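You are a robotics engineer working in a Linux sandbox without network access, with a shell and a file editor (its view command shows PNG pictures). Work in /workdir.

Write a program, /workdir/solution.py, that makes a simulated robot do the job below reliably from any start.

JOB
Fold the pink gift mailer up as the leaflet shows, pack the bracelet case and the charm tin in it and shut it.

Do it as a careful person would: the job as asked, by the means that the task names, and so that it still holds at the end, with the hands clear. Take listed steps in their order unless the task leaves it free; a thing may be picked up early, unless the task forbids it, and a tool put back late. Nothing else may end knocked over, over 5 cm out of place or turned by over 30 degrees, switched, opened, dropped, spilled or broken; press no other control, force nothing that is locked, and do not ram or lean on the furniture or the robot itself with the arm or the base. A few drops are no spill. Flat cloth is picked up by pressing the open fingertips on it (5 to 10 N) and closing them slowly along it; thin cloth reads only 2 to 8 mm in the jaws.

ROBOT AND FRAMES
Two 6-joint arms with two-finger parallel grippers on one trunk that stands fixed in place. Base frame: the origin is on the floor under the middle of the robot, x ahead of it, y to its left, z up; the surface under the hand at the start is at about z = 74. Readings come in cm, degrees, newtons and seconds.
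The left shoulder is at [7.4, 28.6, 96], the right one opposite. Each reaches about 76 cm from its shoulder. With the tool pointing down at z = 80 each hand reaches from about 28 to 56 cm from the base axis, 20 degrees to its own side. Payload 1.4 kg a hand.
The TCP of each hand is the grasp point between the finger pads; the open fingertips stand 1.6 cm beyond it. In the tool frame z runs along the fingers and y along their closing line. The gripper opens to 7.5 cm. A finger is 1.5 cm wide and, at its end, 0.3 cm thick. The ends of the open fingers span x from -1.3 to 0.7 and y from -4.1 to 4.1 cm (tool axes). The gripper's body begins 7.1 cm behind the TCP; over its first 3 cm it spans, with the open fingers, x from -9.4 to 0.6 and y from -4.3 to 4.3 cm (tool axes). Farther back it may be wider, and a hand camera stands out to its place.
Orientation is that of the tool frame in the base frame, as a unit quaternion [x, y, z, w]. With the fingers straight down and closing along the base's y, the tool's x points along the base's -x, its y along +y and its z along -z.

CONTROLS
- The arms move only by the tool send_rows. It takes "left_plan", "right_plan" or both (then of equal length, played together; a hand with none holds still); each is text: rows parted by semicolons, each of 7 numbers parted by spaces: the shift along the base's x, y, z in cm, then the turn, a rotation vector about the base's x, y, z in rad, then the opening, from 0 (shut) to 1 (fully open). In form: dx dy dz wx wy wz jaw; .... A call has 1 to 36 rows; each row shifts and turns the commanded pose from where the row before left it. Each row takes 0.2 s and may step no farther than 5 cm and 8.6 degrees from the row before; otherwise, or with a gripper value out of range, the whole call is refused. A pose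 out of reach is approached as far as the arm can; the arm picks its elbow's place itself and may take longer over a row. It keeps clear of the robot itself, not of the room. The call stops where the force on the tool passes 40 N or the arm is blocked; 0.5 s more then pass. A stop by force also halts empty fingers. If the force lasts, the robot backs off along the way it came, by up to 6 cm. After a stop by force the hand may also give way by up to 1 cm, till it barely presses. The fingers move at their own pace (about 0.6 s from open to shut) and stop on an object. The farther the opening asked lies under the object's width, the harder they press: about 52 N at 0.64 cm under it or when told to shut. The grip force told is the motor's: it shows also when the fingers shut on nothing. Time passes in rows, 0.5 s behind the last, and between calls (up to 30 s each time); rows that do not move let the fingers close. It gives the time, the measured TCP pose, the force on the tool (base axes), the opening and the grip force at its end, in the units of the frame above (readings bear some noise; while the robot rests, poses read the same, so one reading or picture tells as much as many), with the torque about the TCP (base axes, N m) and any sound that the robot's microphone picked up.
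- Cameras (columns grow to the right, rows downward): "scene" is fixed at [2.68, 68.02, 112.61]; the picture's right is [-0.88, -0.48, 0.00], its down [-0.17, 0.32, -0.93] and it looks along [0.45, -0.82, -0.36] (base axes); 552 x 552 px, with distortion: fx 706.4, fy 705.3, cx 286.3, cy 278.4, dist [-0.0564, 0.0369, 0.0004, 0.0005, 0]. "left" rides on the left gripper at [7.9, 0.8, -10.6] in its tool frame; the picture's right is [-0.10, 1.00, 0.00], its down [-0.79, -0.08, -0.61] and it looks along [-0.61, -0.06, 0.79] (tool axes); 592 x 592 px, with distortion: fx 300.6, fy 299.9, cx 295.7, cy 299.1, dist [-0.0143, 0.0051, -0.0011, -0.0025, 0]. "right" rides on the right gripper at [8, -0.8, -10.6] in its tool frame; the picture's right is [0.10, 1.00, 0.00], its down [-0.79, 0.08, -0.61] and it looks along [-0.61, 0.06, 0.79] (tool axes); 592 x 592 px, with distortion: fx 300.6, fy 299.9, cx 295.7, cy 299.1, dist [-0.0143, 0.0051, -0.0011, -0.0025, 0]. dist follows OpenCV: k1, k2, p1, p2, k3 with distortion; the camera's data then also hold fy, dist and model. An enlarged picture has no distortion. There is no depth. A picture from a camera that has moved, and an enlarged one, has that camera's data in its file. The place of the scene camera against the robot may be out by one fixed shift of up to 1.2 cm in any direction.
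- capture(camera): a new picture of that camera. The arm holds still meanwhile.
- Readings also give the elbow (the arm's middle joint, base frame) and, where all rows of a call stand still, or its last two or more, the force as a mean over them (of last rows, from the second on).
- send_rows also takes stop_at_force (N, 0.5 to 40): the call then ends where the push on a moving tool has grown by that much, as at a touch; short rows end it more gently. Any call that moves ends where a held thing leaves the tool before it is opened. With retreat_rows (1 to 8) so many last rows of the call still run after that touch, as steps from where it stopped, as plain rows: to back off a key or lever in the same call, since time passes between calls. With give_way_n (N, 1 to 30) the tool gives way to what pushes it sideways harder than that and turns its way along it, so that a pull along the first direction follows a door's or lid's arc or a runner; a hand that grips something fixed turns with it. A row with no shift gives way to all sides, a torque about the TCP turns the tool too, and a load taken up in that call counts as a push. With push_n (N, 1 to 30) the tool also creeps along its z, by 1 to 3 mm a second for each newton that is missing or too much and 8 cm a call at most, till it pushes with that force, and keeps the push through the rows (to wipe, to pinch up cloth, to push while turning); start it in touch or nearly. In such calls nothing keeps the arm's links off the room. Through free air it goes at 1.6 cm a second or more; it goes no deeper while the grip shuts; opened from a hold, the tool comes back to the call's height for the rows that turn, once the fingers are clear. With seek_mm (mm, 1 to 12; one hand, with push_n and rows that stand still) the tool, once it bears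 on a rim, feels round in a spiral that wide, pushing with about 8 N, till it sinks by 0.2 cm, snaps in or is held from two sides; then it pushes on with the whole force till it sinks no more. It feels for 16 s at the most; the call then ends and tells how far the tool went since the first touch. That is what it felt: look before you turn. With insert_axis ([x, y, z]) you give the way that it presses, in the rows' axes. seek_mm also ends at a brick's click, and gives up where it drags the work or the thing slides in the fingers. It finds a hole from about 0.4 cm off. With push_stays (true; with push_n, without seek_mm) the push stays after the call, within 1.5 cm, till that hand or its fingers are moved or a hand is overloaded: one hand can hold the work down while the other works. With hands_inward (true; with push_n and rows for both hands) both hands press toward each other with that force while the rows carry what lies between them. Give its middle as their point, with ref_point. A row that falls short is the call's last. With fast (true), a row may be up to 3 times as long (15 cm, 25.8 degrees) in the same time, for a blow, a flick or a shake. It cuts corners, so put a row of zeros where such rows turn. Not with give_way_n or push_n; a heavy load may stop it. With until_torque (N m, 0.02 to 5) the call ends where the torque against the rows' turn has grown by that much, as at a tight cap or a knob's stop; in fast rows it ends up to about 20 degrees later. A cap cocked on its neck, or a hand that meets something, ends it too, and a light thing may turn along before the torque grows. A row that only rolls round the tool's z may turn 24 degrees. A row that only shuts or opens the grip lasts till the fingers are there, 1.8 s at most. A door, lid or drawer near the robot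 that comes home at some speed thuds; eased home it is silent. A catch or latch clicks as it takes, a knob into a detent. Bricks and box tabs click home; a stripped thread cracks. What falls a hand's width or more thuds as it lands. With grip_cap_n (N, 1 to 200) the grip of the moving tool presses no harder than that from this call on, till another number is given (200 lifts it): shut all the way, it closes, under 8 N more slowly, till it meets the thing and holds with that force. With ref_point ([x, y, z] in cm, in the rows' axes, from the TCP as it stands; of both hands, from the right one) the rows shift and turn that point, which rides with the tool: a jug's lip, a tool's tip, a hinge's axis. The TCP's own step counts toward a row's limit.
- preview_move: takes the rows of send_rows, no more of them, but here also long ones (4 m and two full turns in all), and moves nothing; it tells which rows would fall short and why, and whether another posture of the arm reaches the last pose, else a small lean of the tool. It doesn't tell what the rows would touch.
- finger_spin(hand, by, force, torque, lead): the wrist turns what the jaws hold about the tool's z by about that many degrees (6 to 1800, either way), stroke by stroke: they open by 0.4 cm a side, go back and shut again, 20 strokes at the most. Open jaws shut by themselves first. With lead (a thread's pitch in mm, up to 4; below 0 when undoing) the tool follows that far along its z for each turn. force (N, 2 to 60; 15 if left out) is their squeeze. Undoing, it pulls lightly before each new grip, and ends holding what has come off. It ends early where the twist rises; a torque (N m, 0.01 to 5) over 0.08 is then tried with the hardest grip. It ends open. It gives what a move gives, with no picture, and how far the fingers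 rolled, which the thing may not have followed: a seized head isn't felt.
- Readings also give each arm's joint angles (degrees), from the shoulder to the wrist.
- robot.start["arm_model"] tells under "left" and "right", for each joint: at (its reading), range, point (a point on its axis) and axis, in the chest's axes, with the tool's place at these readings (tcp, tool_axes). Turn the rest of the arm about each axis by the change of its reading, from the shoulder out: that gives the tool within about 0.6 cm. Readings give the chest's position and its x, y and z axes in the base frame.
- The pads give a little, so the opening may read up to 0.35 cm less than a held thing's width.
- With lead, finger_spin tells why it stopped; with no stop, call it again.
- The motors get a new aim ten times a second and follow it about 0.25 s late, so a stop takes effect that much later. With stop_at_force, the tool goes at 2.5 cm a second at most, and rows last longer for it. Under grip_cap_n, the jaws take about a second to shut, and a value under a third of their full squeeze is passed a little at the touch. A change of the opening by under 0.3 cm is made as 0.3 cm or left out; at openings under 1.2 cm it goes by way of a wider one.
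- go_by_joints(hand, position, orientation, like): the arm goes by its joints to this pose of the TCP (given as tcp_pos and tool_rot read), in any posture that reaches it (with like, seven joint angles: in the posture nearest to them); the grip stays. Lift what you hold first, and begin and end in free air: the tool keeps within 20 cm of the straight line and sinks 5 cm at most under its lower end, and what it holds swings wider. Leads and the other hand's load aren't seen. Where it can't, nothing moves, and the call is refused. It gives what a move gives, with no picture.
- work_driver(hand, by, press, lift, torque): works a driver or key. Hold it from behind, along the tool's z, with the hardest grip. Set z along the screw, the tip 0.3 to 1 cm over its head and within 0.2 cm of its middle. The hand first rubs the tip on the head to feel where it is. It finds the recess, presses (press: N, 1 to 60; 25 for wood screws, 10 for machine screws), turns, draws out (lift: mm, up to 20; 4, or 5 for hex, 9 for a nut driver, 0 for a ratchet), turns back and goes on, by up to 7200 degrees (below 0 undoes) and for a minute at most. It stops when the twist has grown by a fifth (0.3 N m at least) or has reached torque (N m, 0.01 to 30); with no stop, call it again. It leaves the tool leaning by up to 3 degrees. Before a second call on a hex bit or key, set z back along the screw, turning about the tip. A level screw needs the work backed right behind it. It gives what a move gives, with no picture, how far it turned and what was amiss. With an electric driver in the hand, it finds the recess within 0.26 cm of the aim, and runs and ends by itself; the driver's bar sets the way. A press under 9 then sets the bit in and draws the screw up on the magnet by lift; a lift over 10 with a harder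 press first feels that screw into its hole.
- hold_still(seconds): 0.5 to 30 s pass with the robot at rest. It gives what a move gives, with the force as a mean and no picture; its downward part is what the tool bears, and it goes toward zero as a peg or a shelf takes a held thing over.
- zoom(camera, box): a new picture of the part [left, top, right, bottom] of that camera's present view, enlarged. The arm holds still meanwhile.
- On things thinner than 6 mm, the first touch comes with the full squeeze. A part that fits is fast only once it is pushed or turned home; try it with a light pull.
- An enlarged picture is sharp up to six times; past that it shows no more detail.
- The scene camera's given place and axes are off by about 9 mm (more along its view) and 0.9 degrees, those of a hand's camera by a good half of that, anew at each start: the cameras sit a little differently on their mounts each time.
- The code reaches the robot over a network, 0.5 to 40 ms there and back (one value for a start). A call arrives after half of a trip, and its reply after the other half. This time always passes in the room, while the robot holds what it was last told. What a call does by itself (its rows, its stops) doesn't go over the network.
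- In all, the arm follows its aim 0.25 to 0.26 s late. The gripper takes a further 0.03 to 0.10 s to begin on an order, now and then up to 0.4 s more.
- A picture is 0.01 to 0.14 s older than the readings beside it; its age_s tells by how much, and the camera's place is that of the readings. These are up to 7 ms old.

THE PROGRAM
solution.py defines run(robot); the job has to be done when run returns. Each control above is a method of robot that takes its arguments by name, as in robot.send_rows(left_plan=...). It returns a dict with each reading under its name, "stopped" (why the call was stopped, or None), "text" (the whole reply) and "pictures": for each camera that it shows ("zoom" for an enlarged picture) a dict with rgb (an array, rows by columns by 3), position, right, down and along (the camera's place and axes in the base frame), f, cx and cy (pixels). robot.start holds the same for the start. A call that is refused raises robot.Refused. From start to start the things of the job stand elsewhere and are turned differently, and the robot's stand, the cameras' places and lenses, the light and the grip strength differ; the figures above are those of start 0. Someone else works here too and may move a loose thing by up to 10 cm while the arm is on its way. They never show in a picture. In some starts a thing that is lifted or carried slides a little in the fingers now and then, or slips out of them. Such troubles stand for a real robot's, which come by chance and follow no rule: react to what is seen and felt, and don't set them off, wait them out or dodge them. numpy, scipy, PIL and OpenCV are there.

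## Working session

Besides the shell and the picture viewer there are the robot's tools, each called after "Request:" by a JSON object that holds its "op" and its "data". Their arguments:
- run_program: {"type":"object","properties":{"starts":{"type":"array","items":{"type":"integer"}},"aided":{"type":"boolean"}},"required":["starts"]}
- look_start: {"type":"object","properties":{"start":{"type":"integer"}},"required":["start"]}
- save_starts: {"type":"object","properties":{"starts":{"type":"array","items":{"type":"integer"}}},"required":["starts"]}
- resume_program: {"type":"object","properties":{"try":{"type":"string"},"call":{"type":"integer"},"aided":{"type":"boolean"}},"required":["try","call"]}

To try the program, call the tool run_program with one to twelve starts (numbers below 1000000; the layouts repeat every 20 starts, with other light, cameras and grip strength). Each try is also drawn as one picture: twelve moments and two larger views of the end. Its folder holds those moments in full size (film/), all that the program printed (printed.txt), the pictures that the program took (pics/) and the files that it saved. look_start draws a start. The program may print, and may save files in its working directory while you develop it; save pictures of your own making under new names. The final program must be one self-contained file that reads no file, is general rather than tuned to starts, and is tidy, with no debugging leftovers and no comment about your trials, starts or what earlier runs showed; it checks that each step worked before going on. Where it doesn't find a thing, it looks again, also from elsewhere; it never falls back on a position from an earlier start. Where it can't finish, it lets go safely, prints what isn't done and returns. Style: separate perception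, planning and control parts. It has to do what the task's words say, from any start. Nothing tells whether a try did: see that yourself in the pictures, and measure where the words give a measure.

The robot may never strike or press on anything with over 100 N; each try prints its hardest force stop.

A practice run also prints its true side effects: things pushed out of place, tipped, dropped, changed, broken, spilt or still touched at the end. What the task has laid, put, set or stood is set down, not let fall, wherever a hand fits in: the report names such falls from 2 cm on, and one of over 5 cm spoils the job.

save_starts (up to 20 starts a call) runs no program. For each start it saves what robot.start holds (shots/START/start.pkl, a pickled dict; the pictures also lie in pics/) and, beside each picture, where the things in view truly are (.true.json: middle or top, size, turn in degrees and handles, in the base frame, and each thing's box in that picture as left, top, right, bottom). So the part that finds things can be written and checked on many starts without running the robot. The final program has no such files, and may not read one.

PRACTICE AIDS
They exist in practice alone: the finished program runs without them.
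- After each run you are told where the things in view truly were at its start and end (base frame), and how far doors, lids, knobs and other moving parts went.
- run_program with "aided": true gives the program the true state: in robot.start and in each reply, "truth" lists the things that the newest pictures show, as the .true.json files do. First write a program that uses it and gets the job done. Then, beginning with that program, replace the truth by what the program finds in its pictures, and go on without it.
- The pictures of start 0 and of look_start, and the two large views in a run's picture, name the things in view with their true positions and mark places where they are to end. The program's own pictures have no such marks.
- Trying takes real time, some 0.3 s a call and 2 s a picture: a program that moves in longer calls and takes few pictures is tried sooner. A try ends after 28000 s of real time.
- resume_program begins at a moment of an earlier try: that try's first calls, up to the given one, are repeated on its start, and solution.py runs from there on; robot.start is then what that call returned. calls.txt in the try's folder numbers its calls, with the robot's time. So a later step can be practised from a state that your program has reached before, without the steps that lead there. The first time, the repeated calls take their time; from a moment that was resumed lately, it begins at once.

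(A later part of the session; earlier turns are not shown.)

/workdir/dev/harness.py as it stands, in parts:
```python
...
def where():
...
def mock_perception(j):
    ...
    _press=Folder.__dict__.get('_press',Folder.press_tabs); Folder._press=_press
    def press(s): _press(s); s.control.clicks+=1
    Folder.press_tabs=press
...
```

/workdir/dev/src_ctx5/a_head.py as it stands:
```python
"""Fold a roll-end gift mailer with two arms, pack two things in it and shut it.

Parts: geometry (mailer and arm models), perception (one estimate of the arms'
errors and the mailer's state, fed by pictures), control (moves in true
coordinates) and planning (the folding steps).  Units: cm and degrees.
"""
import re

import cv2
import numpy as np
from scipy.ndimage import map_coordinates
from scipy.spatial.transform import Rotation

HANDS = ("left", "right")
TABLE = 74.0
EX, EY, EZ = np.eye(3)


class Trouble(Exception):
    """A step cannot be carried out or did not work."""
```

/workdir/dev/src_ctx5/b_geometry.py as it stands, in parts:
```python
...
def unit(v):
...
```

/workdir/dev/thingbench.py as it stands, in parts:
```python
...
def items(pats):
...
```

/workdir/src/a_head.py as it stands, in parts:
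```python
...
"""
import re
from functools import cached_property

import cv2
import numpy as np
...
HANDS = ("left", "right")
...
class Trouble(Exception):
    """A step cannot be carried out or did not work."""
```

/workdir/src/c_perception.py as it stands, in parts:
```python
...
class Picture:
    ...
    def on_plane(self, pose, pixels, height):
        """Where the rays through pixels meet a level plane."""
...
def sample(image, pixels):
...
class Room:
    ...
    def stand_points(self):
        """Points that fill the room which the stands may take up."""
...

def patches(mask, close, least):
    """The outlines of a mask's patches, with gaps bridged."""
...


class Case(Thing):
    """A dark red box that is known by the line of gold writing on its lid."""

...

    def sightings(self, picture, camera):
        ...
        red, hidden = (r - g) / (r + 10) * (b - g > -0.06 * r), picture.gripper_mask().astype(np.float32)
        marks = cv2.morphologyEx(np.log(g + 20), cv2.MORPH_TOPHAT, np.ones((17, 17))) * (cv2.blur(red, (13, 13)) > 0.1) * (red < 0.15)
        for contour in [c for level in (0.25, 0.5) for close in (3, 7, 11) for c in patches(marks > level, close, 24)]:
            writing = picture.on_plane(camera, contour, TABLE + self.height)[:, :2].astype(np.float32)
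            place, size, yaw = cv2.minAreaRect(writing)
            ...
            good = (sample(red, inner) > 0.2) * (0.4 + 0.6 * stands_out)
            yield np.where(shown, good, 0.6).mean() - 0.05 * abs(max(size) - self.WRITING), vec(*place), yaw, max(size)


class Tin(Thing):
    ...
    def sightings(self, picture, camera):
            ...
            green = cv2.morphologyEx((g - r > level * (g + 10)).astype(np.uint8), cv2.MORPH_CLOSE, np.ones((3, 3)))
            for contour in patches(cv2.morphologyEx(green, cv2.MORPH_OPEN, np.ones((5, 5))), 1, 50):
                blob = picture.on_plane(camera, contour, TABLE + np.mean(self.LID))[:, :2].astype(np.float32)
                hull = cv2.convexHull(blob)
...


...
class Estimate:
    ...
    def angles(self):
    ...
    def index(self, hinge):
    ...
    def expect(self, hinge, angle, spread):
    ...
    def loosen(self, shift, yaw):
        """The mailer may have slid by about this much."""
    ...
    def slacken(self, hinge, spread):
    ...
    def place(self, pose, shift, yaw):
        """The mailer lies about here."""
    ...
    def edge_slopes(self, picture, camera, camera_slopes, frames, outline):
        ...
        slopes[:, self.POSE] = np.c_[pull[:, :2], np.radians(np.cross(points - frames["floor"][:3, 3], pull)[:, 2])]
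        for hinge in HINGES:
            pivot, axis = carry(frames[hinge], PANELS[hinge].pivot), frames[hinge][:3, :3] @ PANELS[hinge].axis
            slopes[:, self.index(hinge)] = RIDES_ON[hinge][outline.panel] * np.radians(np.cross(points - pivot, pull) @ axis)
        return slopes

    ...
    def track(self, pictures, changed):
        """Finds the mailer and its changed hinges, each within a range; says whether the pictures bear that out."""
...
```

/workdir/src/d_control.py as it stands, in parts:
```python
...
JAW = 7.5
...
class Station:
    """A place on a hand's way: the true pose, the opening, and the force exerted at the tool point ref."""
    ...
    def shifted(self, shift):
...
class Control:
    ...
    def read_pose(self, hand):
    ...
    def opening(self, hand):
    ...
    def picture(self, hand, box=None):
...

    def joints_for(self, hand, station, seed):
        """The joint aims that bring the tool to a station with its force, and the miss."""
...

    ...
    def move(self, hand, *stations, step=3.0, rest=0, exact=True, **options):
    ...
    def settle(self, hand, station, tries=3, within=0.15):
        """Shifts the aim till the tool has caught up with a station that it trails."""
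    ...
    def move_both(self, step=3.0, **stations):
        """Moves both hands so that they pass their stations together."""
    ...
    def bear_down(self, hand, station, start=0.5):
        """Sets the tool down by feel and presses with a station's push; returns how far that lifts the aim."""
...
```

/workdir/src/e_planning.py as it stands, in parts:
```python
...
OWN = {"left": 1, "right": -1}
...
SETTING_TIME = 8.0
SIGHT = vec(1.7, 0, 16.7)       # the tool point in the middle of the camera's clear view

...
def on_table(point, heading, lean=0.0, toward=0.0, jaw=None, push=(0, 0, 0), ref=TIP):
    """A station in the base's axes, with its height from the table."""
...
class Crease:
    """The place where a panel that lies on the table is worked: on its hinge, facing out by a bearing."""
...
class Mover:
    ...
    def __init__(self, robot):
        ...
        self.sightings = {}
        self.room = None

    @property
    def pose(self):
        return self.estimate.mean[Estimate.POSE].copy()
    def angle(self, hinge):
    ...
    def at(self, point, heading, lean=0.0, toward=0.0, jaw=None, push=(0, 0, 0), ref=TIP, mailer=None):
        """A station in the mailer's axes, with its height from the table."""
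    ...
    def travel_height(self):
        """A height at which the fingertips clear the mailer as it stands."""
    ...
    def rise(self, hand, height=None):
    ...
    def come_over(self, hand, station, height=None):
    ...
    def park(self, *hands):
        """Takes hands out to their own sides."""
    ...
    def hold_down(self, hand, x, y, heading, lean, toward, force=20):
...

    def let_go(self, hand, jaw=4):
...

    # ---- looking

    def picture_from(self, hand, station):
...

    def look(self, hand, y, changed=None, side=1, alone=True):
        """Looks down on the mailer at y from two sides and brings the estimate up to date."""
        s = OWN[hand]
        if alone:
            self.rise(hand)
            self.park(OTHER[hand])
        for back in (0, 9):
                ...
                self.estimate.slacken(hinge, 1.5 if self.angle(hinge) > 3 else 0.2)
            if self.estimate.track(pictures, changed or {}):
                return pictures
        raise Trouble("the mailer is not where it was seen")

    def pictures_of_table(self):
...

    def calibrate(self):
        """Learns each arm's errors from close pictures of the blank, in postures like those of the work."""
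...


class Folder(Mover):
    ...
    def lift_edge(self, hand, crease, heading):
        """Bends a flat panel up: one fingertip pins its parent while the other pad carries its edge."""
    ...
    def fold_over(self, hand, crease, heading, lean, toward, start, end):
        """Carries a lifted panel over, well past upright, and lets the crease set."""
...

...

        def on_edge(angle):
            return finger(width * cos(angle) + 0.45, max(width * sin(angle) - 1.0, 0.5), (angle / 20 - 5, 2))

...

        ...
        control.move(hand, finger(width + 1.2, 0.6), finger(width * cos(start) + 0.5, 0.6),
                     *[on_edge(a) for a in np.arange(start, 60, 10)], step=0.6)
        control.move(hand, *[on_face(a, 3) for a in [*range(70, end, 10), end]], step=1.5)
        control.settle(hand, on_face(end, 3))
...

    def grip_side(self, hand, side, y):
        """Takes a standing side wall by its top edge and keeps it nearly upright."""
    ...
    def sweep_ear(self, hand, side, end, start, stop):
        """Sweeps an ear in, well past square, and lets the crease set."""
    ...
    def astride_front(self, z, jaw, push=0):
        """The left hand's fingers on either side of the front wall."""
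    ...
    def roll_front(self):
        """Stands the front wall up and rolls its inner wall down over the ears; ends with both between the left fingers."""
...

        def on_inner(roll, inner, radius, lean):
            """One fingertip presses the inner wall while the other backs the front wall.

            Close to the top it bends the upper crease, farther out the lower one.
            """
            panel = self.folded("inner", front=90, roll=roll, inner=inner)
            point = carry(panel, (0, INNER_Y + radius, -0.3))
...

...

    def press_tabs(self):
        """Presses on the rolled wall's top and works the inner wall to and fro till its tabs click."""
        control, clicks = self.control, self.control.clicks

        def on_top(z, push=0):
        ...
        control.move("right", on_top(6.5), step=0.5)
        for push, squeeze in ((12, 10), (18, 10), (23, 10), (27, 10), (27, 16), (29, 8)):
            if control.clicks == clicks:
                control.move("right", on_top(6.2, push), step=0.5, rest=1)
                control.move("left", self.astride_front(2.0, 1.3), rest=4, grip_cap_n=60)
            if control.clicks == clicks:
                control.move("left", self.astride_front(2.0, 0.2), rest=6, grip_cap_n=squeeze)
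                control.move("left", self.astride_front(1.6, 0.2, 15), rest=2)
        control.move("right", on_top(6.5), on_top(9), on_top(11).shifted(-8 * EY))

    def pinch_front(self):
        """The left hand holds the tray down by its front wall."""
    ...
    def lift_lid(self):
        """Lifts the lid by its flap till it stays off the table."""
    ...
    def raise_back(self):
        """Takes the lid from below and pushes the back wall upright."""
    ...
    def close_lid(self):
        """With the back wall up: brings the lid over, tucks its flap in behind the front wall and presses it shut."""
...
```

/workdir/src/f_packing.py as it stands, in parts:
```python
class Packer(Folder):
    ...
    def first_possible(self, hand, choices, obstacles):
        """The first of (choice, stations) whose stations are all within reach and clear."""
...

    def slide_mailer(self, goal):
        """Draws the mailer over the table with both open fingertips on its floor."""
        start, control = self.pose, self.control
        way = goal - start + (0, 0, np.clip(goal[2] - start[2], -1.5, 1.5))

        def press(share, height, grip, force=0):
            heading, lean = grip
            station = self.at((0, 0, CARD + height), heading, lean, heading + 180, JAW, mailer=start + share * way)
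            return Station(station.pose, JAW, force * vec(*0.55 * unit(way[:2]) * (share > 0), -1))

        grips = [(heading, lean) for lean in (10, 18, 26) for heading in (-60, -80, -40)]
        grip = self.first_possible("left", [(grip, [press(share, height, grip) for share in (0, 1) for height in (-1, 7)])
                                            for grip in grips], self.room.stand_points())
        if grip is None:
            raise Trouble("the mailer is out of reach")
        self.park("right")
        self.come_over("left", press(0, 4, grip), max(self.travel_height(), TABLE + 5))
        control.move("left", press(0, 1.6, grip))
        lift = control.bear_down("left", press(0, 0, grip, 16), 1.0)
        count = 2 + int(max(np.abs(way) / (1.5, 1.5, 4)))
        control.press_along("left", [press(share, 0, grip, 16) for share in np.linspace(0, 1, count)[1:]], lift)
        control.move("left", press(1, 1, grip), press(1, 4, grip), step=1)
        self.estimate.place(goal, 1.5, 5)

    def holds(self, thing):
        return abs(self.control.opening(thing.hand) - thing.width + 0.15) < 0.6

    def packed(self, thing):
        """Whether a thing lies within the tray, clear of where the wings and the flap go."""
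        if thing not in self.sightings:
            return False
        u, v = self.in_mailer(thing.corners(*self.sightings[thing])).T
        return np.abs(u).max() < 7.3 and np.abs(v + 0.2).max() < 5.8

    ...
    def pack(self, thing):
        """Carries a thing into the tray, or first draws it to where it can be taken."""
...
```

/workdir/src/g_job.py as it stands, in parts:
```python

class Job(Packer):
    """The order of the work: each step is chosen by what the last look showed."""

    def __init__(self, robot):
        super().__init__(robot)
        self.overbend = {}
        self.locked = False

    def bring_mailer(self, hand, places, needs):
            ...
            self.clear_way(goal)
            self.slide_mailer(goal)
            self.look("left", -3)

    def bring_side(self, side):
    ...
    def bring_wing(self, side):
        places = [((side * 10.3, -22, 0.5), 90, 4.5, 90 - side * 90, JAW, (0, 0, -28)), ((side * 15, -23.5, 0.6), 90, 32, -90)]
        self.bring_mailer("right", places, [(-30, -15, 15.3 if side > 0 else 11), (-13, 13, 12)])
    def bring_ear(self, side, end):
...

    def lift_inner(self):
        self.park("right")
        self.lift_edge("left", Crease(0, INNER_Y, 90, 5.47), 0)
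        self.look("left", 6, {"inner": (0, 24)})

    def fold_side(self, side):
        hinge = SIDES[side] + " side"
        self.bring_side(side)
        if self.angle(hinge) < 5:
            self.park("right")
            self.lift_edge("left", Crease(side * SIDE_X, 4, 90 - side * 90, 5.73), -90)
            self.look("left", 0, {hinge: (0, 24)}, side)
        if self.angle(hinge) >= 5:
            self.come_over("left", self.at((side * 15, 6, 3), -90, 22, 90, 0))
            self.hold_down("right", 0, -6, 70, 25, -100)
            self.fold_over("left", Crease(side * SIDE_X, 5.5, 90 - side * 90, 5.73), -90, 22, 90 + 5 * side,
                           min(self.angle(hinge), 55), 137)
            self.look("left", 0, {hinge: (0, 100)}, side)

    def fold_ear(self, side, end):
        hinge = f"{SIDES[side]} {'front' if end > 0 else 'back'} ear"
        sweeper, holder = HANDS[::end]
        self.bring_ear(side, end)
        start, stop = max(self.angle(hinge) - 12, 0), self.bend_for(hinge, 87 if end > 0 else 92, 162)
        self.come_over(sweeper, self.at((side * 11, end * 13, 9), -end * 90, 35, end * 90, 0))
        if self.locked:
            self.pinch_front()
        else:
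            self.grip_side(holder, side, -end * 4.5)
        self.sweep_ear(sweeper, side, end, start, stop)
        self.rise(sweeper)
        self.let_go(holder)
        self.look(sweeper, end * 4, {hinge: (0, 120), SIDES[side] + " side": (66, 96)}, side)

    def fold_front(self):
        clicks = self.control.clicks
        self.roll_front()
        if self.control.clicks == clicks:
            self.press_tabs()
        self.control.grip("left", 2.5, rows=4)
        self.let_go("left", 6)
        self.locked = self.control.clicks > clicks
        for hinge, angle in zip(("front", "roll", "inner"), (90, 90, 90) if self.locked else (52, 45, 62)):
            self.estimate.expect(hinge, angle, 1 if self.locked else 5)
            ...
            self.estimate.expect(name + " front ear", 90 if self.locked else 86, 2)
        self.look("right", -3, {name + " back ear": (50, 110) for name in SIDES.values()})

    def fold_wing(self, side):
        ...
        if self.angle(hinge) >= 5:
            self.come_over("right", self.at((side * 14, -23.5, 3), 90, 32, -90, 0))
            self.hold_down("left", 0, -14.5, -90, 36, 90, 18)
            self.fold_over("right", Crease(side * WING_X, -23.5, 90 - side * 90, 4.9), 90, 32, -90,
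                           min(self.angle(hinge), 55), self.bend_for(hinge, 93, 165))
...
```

View /tmp/a.png

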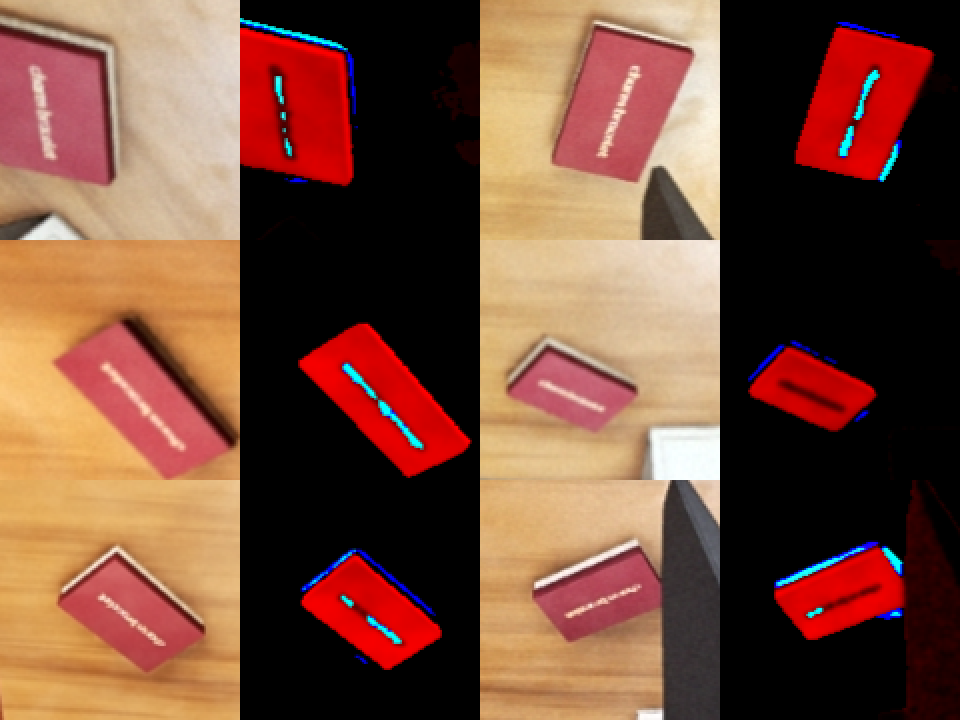

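```bash
cd /workdir; python3 - <<'E'
p='src/c_perception.py'; s=open(p).read()
a=s.index('def patches('); b=s.index('class Case(')
s=s[:a]+'''def clusters(mask, gap, least):
    """The pixels of a mask, in groups that lie more than a gap apart."""
    labels = cv2.connectedComponents(cv2.dilate(mask.astype(np.uint8), np.ones((gap, gap))))[1][mask]
    pixels = np.argwhere(mask)[:, ::-1]
    return [pixels[labels == label] for label in np.flatnonzero(np.bincount(labels) >= least)]


'''+s[b:]
s=s.replace(''' * (cv2.blur(red, (13, 13)) > 0.1) * (red < 0.15)
        for contour in [c for level in (0.25, 0.5) for close in (3, 7, 11) for c in patches(marks > level, close, 24)]:
            writing = picture.on_plane(camera, contour,''',''' * (cv2.blur(red, (13, 13)) > 0.13)
        for pixels in [c for level in (0.2, 0.35, 0.55) for gap in (3, 7) for c in clusters(marks > level, gap, 25)]:
            writing = picture.on_plane(camera, pixels,''')
s=s.replace('''            for contour in patches(cv2.morphologyEx(green, cv2.MORPH_OPEN, np.ones((5, 5))), 1, 50):
''','''            green = cv2.morphologyEx(green, cv2.MORPH_OPEN, np.ones((5, 5)))
            for contour in [c[:, 0] for c in cv2.findContours(green, cv2.RETR_EXTERNAL, cv2.CHAIN_APPROX_NONE)[0] if len(c) >= 50]:
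''')
open(p,'w').write(s)
E
time python3 dev/thingbench.py 'runs/049*/survey.pkl' 'runs/*/thing_*.pkl' 'shots/*/start.pkl' runs/057_start14/look_963.pkl | sed 's/ \[[^]]*\]//g' | awk '{printf "%s; ", $0} END{print ""}'; python3 dev/thingbench.py -q 'runs/05[57]*/look_*.pkl';  python3 dev/thingbench.py -q 'runs/049*/survey.pkl' 'runs/*/thing_*.pkl' 'shots/*/start.pkl'; python3 dev/thingbench.py -t 'runs/049*/survey.pkl' 'runs/*/thing_*.pkl' | sed 's/ \[[^]]*\]//g' | awk '{printf "%s; ", $0} END{print ""}'
```

```text
049_start1/survey.pkl  | d49 0.96 5 L5.8 | d46 0.90 -0 L5.6 | d30 1.00 5 L5.7 | d32 0.96 6 L5.9 | d38 0.81 6 L5.9; 049_start12/survey.pkl  | d42 0.99 1 L5.9; 049_start13/survey.pkl  | d31 0.99 1 L5.8; 049_start19/survey.pkl  | d50 0.86 1 L5.7 | d53 0.81 1 L5.7 | d49 0.98 -2 L5.6 | d32 1.00 -1 L5.7 | d35 1.00 1 L5.7 | d42 0.83 0 L5.8; 049_start3/survey.pkl  | d64 0.85 -5 L5.8 | d34 0.95 -3 L5.7; 049_start4/survey.pkl  | d45 1.00 -4 L5.7; 050_start14/thing_022.pkl  | d34 0.88 0 L5.7; 057_start14/thing_938.pkl  | d27 1.00 0 L5.8; 057_start14/thing_942.pkl  | d17 1.00 1 L5.8; 057_start14/thing_966.pkl  | d26 0.99 1 L5.9; 057_start14/thing_968.pkl  | d26 0.99 1 L5.8; 057_start14/thing_988.pkl  | d34 0.95 0 L5.8 | d31 0.98 1 L5.9 | d37 0.80 0 L5.9 | d35 0.68 1 L5.8 | d46 0.87 1 L5.7 | d39 0.99 1 L5.9; 057_start14/thing_990.pkl  | d30 0.95 1 L5.9; 057_start14/thing_992.pkl  | d31 0.88 1 L5.9; /0/start.pkl  | d46 0.82 7 L5.6; /1/start.pkl  | d39 0.92 3 L5.7; /10/start.pkl  | d45 1.00 2 L5.7; /11/start.pkl  | d39 0.97 -1 L5.8; /12/start.pkl  | d47 1.00 0 L5.6; /13/start.pkl  | d40 0.99 -0 L5.9; /14/start.pkl  | d48 0.99 -6 L5.9; /15/start.pkl  | d52 1.00 -1 L5.6; /16/start.pkl  | d67 0.26 75 L5.6 | d38 0.87 2 L5.7; /17/start.pkl  | d48 0.99 1 L6.0; /18/start.pkl  | d43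 0.92 2 L5.6; /2/start.pkl  | d52 0.99 5 L5.5; /3/start.pkl  | d32 1.00 -1 L5.7; /4/start.pkl  | d74 MISS | d53 0.97 -4 L5.7; /5/start.pkl  | d47 0.84 2 L5.0; /6/start.pkl  | d39 MISS; /7/start.pkl  | d39 1.00 -6 L5.7; /8/start.pkl  | d47 0.85 -1 L5.6; /9/start.pkl  | d35 0.97 1 L5.7; 057_start14/look_963.pkl  | d28 0.99 0 L5.9 | d29 0.89 0 L5.9; false; 
false [(0.8, '055_start14/look_415.pkl'), (0.76, '057_start14/look_432.pkl'), (0.73, '057_start14/look_432.pkl'), (0.73, '055_start14/look_366.pkl'), (0.72, '057_start14/look_409.pkl'), (0.71, '055_start14/look_322.pkl')]
false [(0.66, '049_start12/survey.pkl'), (0.65, '057_start14/thing_988.pkl'), (0.64, '057_start14/thing_966.pkl'), (0.63, '057_start14/thing_988.pkl'), (0.61, '049_start19/survey.pkl'), (0.6, '057_start14/thing_988.pkl')]
049_start1/survey.pkl  | d37 0.95 21; 049_start12/survey.pkl  | d34 0.93 82; 049_start13/survey.pkl  | d34 0.88 -17 | d66 0.87 -17 | d47 0.92 -17; 049_start19/survey.pkl  | d37 0.88 38 | d70 0.77 38; 049_start3/survey.pkl  | d35 0.90 -8; 049_start4/survey.pkl  | d43 0.89 -89 | d29 0.94 -89 | d34 0.69 -89 | d40 0.55 -89 | d52 0.91 -89; 050_start14/thing_022.pkl  | d30 0.82 66 | d40 0.90 66; 055_start14/thing_167.pkl  | d28 0.95 66; 055_start14/thing_182.pkl  | d27 0.95 66; 057_start14/thing_596.pkl  | d28 0.95 66; 057_start14/thing_611.pkl  | d27 0.95 66; 057_start14/thing_966.pkl  | d48 0.53 66; 057_start14/thing_968.pkl  | d49 0.91 66; 057_start14/thing_988.pkl  | d36 0.92 66; 057_start14/thing_990.pkl  | d56 0.23 66; 057_start14/thing_992.pkl  | d58 0.89 66; false; 
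real	0m2.565s
user	0m2.612s
sys	0m0.350s
```

```bash
cd /workdir; python3 - <<'E'
p='src/c_perception.py'; s=open(p).read()
s=s.replace('''            yield np.where(shown, good, 0.6).mean() - 0.05 * abs(max(size) - self.WRITING), vec(*place), yaw, max(size)
''','''            if sample(b - g, pixels).mean() < np.median(sample(b - g, inner)):
                yield np.where(shown, good, 0.6).mean() - 0.05 * abs(max(size) - self.WRITING), vec(*place), yaw
''')
open(p,'w').write(s)

p='src/e_planning.py'; s=open(p).read()
s=s.replace('''        for push, squeeze in ((12, 10), (18, 10), (23, 10), (27, 10), (27, 16), (29, 8)):
            if control.clicks == clicks:
                control.move("right", on_top(6.2, push), step=0.5, rest=1)
                control.move("left", self.astride_front(2.0, 1.3), rest=4, grip_cap_n=60)
            if control.clicks == clicks:
                control.move("left", self.astride_front(2.0, 0.2), rest=6, grip_cap_n=squeeze)
                control.move("left", self.astride_front(1.6, 0.2, 15), rest=2)
''','''        for push, squeeze in ((14, 10), (21, 10), (27, 10), (27, 16), (29, 8), (29, 10)):
            control.move("right", on_top(6.2, push), step=0.5, rest=1)
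            control.move("left", self.astride_front(2.0, 1.3), rest=4, grip_cap_n=60)
            if control.clicks > clicks and push > 25:
                break
            control.move("left", self.astride_front(2.0, 0.2), rest=6, grip_cap_n=squeeze)
            control.move("left", self.astride_front(1.6, 0.2, 15), rest=2)
''')
s=s.replace('''"""Presses on the rolled wall's top and works the inner wall to and fro till its tabs click."""
        control, clicks = self.control, self.control.clicks
''','''"""Presses the rolled wall home from the top, and works the inner wall to and fro till its tabs have clicked."""
        control = self.control
''').replace("def press_tabs(self):","def press_tabs(self, clicks):")
s=s.replace('''        def on_inner(roll, inner, radius, lean):
            """One fingertip presses the inner wall while the other backs the front wall.

            Close to the top it bends the upper crease, farther out the lower one.
            """
''','''        def on_inner(roll, inner, radius, lean):
            """One fingertip presses the inner wall while the other backs the front wall."""
''')
s=s.replace("max(width * sin(angle) - 1.0, 0.5)","max(width * sin(angle) - 0.6, 0.5)").replace("np.arange(start, 60, 10)","np.arange(start, 66, 10)").replace("[*range(70, end, 10), end]","[*range(80, end, 10), end]")
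s=s.replace('''            for hinge in HINGES:
                self.estimate.slacken(hinge, 1.5 if self.angle(hinge) > 3 else 0.2)
''','''            for hinge in HINGES:
                free = self.angle(hinge) > 3 and not (self.locked and hinge in TRAY)
                self.estimate.slacken(hinge, 1.5 if free else 0.2)
''')
s=s.replace('''        self.room = None

    @property''','''        self.room = None
        self.locked = False

    @property''')
s=s.replace('''SIGHT = vec(''','''TRAY = ("front", "roll", "inner", "far side", "near side", "far front ear", "near front ear")
SIGHT = vec(''')
open(p,'w').write(s)

p='src/g_job.py'; s=open(p).read()
s=s.replace('''        self.overbend = {}
        self.locked = False
''','''        self.overbend = {}
''')
s=s.replace('''        if self.control.clicks == clicks:
            self.press_tabs()
''','''        self.press_tabs(clicks)
''')
a=s.index('        for hinge, angle in zip(("front", "roll", "inner")'); b=s.index('        self.look("right", -3, {name')
s=s[:a]+'''        for hinge, angle in zip(TRAY, (90, 87, 93, 89, 89, 90, 90) if self.locked else (52, 45, 62, 81, 81, 86, 86)):
            self.estimate.expect(hinge, angle, 0.5 if self.locked else 4)
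'''+s[b:]
s=s.replace('self.hold_down("left", 0, -14.5, -90, 36, 90, 18)','self.hold_down("left", 0, -18, -90, 38, 90)')
s=s.replace('''            self.come_over("right", self.at((side * 14, -23.5, 3), 90, 32, -90, 0))''','''            self.come_over("right", self.at((side * 14, -23.5, 3), 90, 36, -90, 0))''').replace("4.9), 90, 32, -90,","4.9), 90, 36, -90,").replace("-23.5, 0.6), 90, 32, -90)]","-23.5, 0.6), 90, 36, -90)]")
open(p,'w').write(s)

p='src/f_packing.py'; s=open(p).read()
a=s.index('    def slide_mailer('); b=s.index('    def holds(')
s=s[:a]+'''    def slide_mailer(self, goal):
        """Draws the mailer over the table with a fingertip on its floor and one on its lid."""
        start, control, force = self.pose, self.control, 11
        spots = {"left": (0, 0), "right": (0, -19)}

        def press(hand, share, height, grip, push=0):
            (x, y, yaw), (heading, lean), s = start + share * (goal - start), grip, OWN[hand]
            point, here, there = (self.at((*spots[hand], 0), 0, mailer=pose).point[:2] for pose in ((x, y, yaw), start, goal))
            drag = 0.45 * unit(there - here) * min(4 * share, np.linalg.norm(there - here), 1)
            return on_table((*point, CARD + height), -s * heading, lean, s * (180 - heading), 0, push * vec(*drag, -1))

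        grips, lifts = {}, {}
        for hand in HANDS:
            choices = [(heading, lean) for lean in (16, 8, 24) for heading in (70, 90, 50, 110)]
            grips[hand] = self.first_possible(hand, [(grip, [press(hand, share, height, grip) for share in (0, 1) for height in (-1, 7)])
                                                     for grip in choices], self.room.stand_points())
            if grips[hand] is None:
                raise Trouble("the mailer is out of reach")
        self.park("right")
        for hand, grip in grips.items():
            self.come_over(hand, press(hand, 0, 4, grip), max(self.travel_height(), TABLE + 5))
            control.move(hand, press(hand, 0, 1.6, grip))
            control.settle(hand, press(hand, 0, 1.6, grip), tries=1)
            lifts[hand] = control.bear_down(hand, press(hand, 0, 0, grip, force), 1.0)
        count = 3 + int(max(np.abs(goal - start) / (2, 2, 5)))
        for share in np.linspace(0, 1, count)[1:]:
            control.move_both(step=0.6, **{hand: [press(hand, share, lifts[hand], grip, force)] for hand, grip in grips.items()})
            for hand in HANDS:
                lifts[hand] += np.clip((control.force(hand)[2] - force) / 35, -0.3, 0.4)
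        control.move_both(step=1, **{hand: [press(hand, 1, height, grip) for height in (1, 4)] for hand, grip in grips.items()})
        self.estimate.place(goal, 1.5, 5)

'''+s[b:]
open(p,'w').write(s)
p='dev/harness.py'; s=open(p).read()
s=s.replace("def press(s): _press(s); s.control.clicks+=1","def press(s,c): _press(s,c); s.control.clicks+=1")
open(p,'w').write(s)
E
python3 dev/thingbench.py 'runs/049*/survey.pkl' 'runs/*/thing_*.pkl' 'shots/*/start.pkl' runs/057_start14/look_963.pkl | grep "MISS\|false"; python3 dev/thingbench.py -q 'runs/05[57]*/look_*.pkl'; cat dev/allmock.sh; cat dev/mock.py
```

```text
/4/start.pkl  | d74 MISS | d53 0.97 [-0.5 -2.2] -4
/6/start.pkl  | d39 MISS
false [(0.64, '057_start14/thing_966.pkl'), (0.6, '050_start14/thing_022.pkl'), (0.6, '049_start4/survey.pkl'), (0.6, '049_start3/survey.pkl'), (0.6, '/8/start.pkl'), (0.6, '/4/start.pkl')]
false [(0.8, '055_start14/look_415.pkl'), (0.73, '055_start14/look_366.pkl'), (0.7, '057_start14/look_835.pkl'), (0.7, '057_start14/look_702.pkl'), (0.68, '057_start14/look_730.pkl'), (0.68, '055_start14/look_366.pkl')]
#!/bin/bash
cd /workdir
one(){ MOCKDIR=/tmp/mock_$1 python3 dev/mock.py $1 > /tmp/mock_$1.out 2>&1; }
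for i in "$@"; do one $i & if (( $(jobs -r | wc -l) >= 2 )); then wait -n; fi; done; wait
for i in "$@"; do echo "== $i: $(grep -E 'STEP' /tmp/mock_$i/log.txt | sed 's/.*\[/[/' | uniq | tail -n +2 | tr -d '\n' | tr -s ' ') $(grep -E 'TROUBLE|GIVE|DONE' /tmp/mock_$i/log.txt| cut -c1-170) n=$(grep -c STEP /tmp/mock_$i/log.txt)"; awk '/CLOSE/{for(i=1;i<=NF;i++){if($i=="hands")h=$(i+1); if($i=="body")b=$(i+1); if($i=="table")t=$(i+1)} if(h<3.5||b<1||t<0.7)print} /Error|Traceback/{print}' /tmp/mock_$i.out | head -3; done
"""Dry run of solution.py on a purely kinematic robot (blank pictures): catches crashes and reach faults."""
import sys,os,pickle,json,runpy
sys.path.insert(0,'/workdir/dev')
from harness import *
from clear import *
CONTROL=[None]
_play=Control.play
def play(self,*a,**k): CONTROL[0]=self; return _play(self,*a,**k)
Control.play=play
class Mock:
    class Refused(Exception): pass
    def __init__(s,i,ck=None):
        s.start=pickle.load(open(f'/workdir/shots/{i}/start.pkl','rb')); T={}
        for c in ['scene','left','right']:
            for t in json.load(open(f'/workdir/shots/{i}/pics/000_{c}.true.json'))['things']: T[t['name']]=t
        s.start['truth']=list(T.values()); s.cur={k:v for k,v in s.start.items() if k!='pictures'}
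        s.arms={h:Arm(s.start['arm_model'][h],np.array(s.start['chest position'])) for h in HANDS}
        s.mount={h:invert(s.pose(h))@Picture(s.start['pictures'][h],h,0,0,0).pose for h in HANDS}
        if ck:
            s.start['truth']=[]
            o=pickle.load(open(ck,'rb'))['obj']; c=getattr(o,'control',o); s.cur={k:v for k,v in c.reading.items() if k not in('pictures','truth')}
        s.cur['text']=''; s.cur['stopped']=None; s.P={h:s.pose(h) for h in HANDS}
    def pose(s,h): return frame(Rotation.from_quat(s.cur[h+'_tool_rot']).as_matrix(),s.cur[h+'_tcp_pos'])
    def send_rows(s,left_plan=None,right_plan=None,**kw):
        s.cur=dict(s.cur); s.k=getattr(s,'k',0)+1
        R={h:np.array([[float(v) for v in r.split()] for r in pl.split(';')]) for h,pl in (('left',left_plan),('right',right_plan)) if pl}
        q={h:np.array(s.cur[h+'_joint angles'])[JOINTS] for h in HANDS}; n=len(next(iter(R.values()))); assert n<=36; G=[]
        for k in range(n):
            for h in R:
                r=R[h][k]; assert np.linalg.norm(r[:3])<=5 and np.degrees(np.linalg.norm(r[3:6]))<=8.6 and 0<=r[6]<=1,r
                s.P[h]=frame(cv2.Rodrigues(r[3:6])[0]@s.P[h][:3,:3],s.P[h][:3,3]+r[:3]); q[h],_=s.arms[h].solve(s.P[h],q[h],0)
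            C={h:s.arms[h].chain(q[h]) for h in HANDS}
            G.append((hand_gap(C['left'],C['right']),min(body_gap(C[h]) for h in R),min(np.vstack(hull(C[h][0],0)[1:])[:,2].min() for h in R)-TABLE))
        G=np.min(G,0)
        if (G<(4.0,2.0,0.7)).any():
            fr=[f for f in traceback.extract_stack() if 'planning' in f.filename or 'solution' in f.filename]
            print('CLOSE call',s.k,list(R),'hands %.1f body %.1f table %.1f'%tuple(G),' > '.join('%s:%d'%(f.name,f.lineno) for f in fr))
        for h in R:
            s.cur[h+'_tcp_pos']=s.P[h][:3,3].tolist(); s.cur[h+'_tool_rot']=Rotation.from_matrix(s.P[h][:3,:3]).as_quat().tolist()
            s.cur[h+'_joint angles']=np.insert(q[h],2,0).tolist(); s.cur[h+'_grip_width']=R[h][-1,6]*7.5
            s.cur.pop(h+'_mean force',None); st=CONTROL[0].station[h]; s.cur[h+'_force']=list(-st.push+(0,0,10*(not st.push.any() and any(f.name=='bear_down' for f in traceback.extract_stack()))))
            if any(f.name=='lift_edge' for f in traceback.extract_stack()): s.cur[h+'_grip_width']=max(6.5,s.cur[h+'_grip_width'])
        s.cur['t']+=0.2*n+0.5
        return s.cur
    def hold_still(s,seconds): return s.cur
    def capture(s,camera):
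        p=dict(s.start['pictures'][camera]); p['rgb']=p['rgb']*0+100
        if camera!='scene':
            T=s.P[camera]@s.mount[camera]; p.update(position=T[:3,3],right=T[:3,0],down=T[:3,1],along=T[:3,2])
        return dict(text='',stopped=None,pictures={camera:p,'zoom':p})
    def zoom(s,camera,box): return s.capture(camera)
if __name__=='__main__':
    sys.argv[2:]=[os.path.abspath(a) for a in sys.argv[2:]]; D=os.environ.get('MOCKDIR','/tmp/mock'); os.makedirs(D,exist_ok=True); os.chdir(D)
    START=int(sys.argv[1]); runpy.run_path(os.environ.get('SOL','/workdir/solution.py'))['run'](Mock(int(sys.argv[1]),sys.argv[2] if len(sys.argv)>2 else None)); print('mock ok')
```

```bash
cd /workdir; python3 - <<'E'
p='src/a_head.py'; s=open(p).read()
s=s.replace("import re\nfrom functools","import re\nfrom collections import Counter\nfrom contextlib import contextmanager, suppress\nfrom functools")
open(p,'w').write(s)

p='src/d_control.py'; s=open(p).read()
s=s.replace('''    def joints_for(self''','''    def anchor(self, hand):
        """In free air: tells the arm outright to be where it is, so that later rows start from a known pose."""
        pose, joints, reading = self.read_pose(hand), self.joints(hand), self.reading
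        with suppress(self.robot.Refused):
            self.reading = self.robot.go_by_joints(hand=hand, position=reading[hand + "_tcp_pos"],
                                                   orientation=reading[hand + "_tool_rot"], like=reading[hand + "_joint angles"])
            self.sent[hand], self.aimed[hand] = pose, joints
            self.station[hand] = Station(self.pose(hand), self.station[hand].jaw)

    def joints_for(self''',1)
open(p,'w').write(s)

p='src/e_planning.py'; s=open(p).read()
s=s.replace('''    # ---- looking
''','''    def back_off(self):
        """Lets go of the card, draws both hands back along their fingers and lifts them clear."""
        control = self.control
        for hand in HANDS:
            now = control.station[hand]
            with suppress(Trouble):
                if now.point[2] < self.travel_height() - 0.5:
                    free = Station(now.pose, min(control.opening(hand) + 1.3, JAW), ref=now.ref)
                    control.move(hand, free, rest=3, exact=False, grip_cap_n=200)
                    control.move(hand, free.shifted(-4 * now.pose[:3, 2]), step=1.5, exact=False)
        for hand in HANDS:
            with suppress(Trouble):
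                self.rise(hand)
            control.anchor(hand)

    # ---- looking

    @contextmanager
    def checked(self, hand, y, changed=None, side=1):
        """Frames a piece of work: backs off if it goes wrong, and in any case looks at what came of it."""
        try:
            yield
        except Trouble as trouble:
            print(f"Backing off: {trouble}.")
            self.back_off()
        self.look(hand, y, changed, side)
''',1)
s=s.replace('''        s = OWN[hand]
        if alone:
''','''        s = OWN[hand]
        self.unsure.update(changed or {})
        if alone:
''').replace('''            if self.estimate.track(pictures, changed or {}):
                return pictures
''','''            if self.estimate.track(pictures, self.unsure):
                self.unsure = {}
                return pictures
''').replace('''        self.locked = False
''','''        self.locked = False
        self.unsure = {}
''',1)
s=s.replace('''    def calibrate(self):''','''    def find_mailer(self):
        """Looks all over the table for the mailer, and at every crease that may have given way."""
        pictures = self.pictures_of_table()
        for hinge, angle in self.estimate.angles.items():
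            if angle > 3 and not (self.locked and hinge in TRAY):
                self.unsure.setdefault(hinge, (max(angle - 30, 0), angle + 14))
        self.estimate.loosen(10, 15)
        self.estimate.track(pictures, self.unsure)
        self.look("left", 0)
        self.look("right", -16)

    def calibrate(self):''')
open(p,'w').write(s)

p='src/g_job.py'; s=open(p).read()
a=s.index('    def lift_inner(')
s=s[:a]+'''    def lift_inner(self):
        with self.checked("left", 6, {"inner": (0, 24)}):
            self.park("right")
            self.lift_edge("left", Crease(0, INNER_Y, 90, 5.47), 0)

    def fold_side(self, side):
        hinge = SIDES[side] + " side"
        self.bring_side(side)
        if self.angle(hinge) < 5:
            with self.checked("left", 0, {hinge: (0, 24)}, side):
                self.park("right")
                self.lift_edge("left", Crease(side * SIDE_X, 4, 90 - side * 90, 5.73), -90)
        if self.angle(hinge) >= 5:
            with self.checked("left", 0, {hinge: (0, 100)}, side):
                self.come_over("left", self.at((side * 15, 6, 3), -90, 22, 90, 0))
                self.hold_down("right", 0, -6, 70, 25, -100)
                self.fold_over("left", Crease(side * SIDE_X, 5.5, 90 - side * 90, 5.73), -90, 22, 90 + 5 * side,
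                               min(self.angle(hinge), 55), self.bend_for(hinge, 83, 150))

    def fold_ear(self, side, end):
        hinge = f"{SIDES[side]} {'front' if end > 0 else 'back'} ear"
        sweeper, holder = HANDS[::end]
        self.bring_ear(side, end)
        start, stop = max(self.angle(hinge) - 12, 0), self.bend_for(hinge, 91 if end > 0 else 95, 162)
        with self.checked(sweeper, end * 4, {hinge: (0, 120), **({} if self.locked else {SIDES[side] + " side": (66, 96)})}, side):
            self.come_over(sweeper, self.at((side * 11, end * 13, 9), -end * 90, 35, end * 90, 0))
            if self.locked:
                self.pinch_front()
            else:
                self.grip_side(holder, side, -end * 4.5)
            self.sweep_ear(sweeper, side, end, start, stop)
            self.rise(sweeper)
            self.let_go(holder)

    def fold_front(self):
        clicks = self.control.clicks
        with self.checked("right", -3, {name + " back ear": (50, 110) for name in SIDES.values()}):
            try:
                self.roll_front()
                self.press_tabs(clicks)
                self.control.grip("left", 2.5, rows=4)
                self.let_go("left", 6)
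            finally:
                self.locked = self.control.clicks > clicks
                if self.locked:
                    for hinge, angle in zip(TRAY, (90, 87, 93, 89, 89, 90, 90)):
                        self.estimate.expect(hinge, angle, 0.5)
                else:
                    self.estimate.expect("front", 52, 4)
                    self.unsure.update(front=(0, 70), roll=(0, 60), inner=(6, 90))

    def fold_wing(self, side):
        hinge = SIDES[side] + " wing"
        self.bring_wing(side)
        if self.angle(hinge) < 5:
            with self.checked("right", -18, {hinge: (0, 24)}, side):
                self.park("left")
                self.lift_edge("right", Crease(side * WING_X, -22, 90 - side * 90, 4.9), 90)
        if self.angle(hinge) >= 5:
            with self.checked("right", -18, {hinge: (0, 120)}, side):
                self.come_over("right", self.at((side * 14, -23.5, 3), 90, 36, -90, 0))
                self.hold_down("left", 0, -18, -90, 38, 90)
                self.fold_over("right", Crease(side * WING_X, -23.5, 90 - side * 90, 4.9), 90, 36, -90,
                               min(self.angle(hinge), 55), self.bend_for(hinge, 93, 165))

    def fold_flap(self):
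        crease = Crease(0, FLAP_Y, -90, 4.78)
        if self.angle("flap") < 5:
            with self.checked("right", -24, {"flap": (0, 24)}):
                self.park("left")
                self.lift_edge("right", crease, 0)
        if self.angle("flap") >= 5:
            with self.checked("right", -24, {"flap": (0, 100)}):
                self.come_over("right", self.at((0, -33, 3), 0, 25, -90, 0))
                self.hold_down("left", 0, -18, -90, 38, 90)
                self.fold_over("right", crease, 0, 25, -90, min(self.angle("flap"), 55), self.bend_for("flap", 65, 130))
            self.bring_lid()

    def shut(self):
        with self.checked("left", 0):
            self.park("right")
            self.pinch_front()
            if self.angle("back") + self.angle("lid") < 8:
                self.lift_lid()
                self.look("right", -22, {"back": (0, 24), "lid": (-4, 20), "flap": (40, 84)}, alone=False)
            self.unsure.update({"back": (10, 94), "lid": (0, 94), "flap": (40, 100), "far wing": (40, 100), "near wing": (40, 100)})
            self.raise_back()
            self.close_lid()
            for hinge in self.unsure:
                self.estimate.expect(hinge, 90, 3)

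    def short_of(self, hinge, angle):
        """Whether a crease needs more folding; a little less will do once it has been tried three times."""
        return self.angle(hinge) < angle - 3 * max(self.tries[f"fold the {hinge}"] - 2, 0)

    def next_step(self):
        """The first step of the leaflet that is not done, as its name and how to do it; None at the end."""
        if self.room is None:
            return "lay out the blank", self.set_out
        if self.unsure:
            return "find the mailer again", self.find_mailer
        if not self.locked and self.angle("inner") < 4:
            return "lift the inner wall", self.lift_inner
        for side, name in SIDES.items():
            if self.short_of(name + " side", 72):
                return f"fold the {name} side", lambda: self.fold_side(side)
        if self.angle("back") < 30:
            for end, word, least in ((1, "front", 81), (-1, "back", 89 if self.locked else 70)):
                for side, name in SIDES.items():
                    if self.short_of(f"{name} {word} ear", least):
                        return f"fold the {name} {word} ear", lambda: self.fold_ear(side, end)
            if not self.locked:
                return "roll the front wall", self.fold_front
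            for side, name in SIDES.items():
                if self.short_of(name + " wing", 88):
                    return f"fold the {name} wing", lambda: self.fold_wing(side)
            if self.short_of("flap", 54):
                return "fold the flap", self.fold_flap
            for thing in THINGS:
                if not self.packed(thing):
                    return f"pack the {thing.name}", lambda: self.pack(thing)
        if self.angle("back") + self.angle("lid") < 172:
            return "shut the lid", self.shut
        return None

    def work(self):
        """Does step after step; returns the name of the one at which it had to give up, if any."""
        while step := self.next_step():
            name, do = step
            self.tries[name] += 1
            if self.tries[name] > MOST_TRIES:
                return name
            try:
                do()
            except Trouble as trouble:
                print(f"Could not {name}: {trouble}.")
                self.back_off()
                self.unsure.setdefault("far side", (self.angle("far side"),) * 2)
        return None


def run(robot):
    job = Job(robot)
    undone = job.work()
    with suppress(Trouble):
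        job.park(*HANDS)
    print(f"Not done: {undone}, and the steps after it." if undone else "The mailer is folded, packed and shut.")
'''
s=s.replace('''        self.overbend = {}
''','''        self.overbend = {}
        self.tries = Counter()
''',1).replace('''

class Job(Packer):''','''

MOST_TRIES = 7


class Job(Packer):''')
s=s.replace('''            self.slide_mailer(goal)
            self.look("left", -3)
''','''            with self.checked("left", -3):
                self.slide_mailer(goal)
''')
open(p,'w').write(s)
E
grep -n "unsure" src/*.py | wc -l
```

```text
11
```

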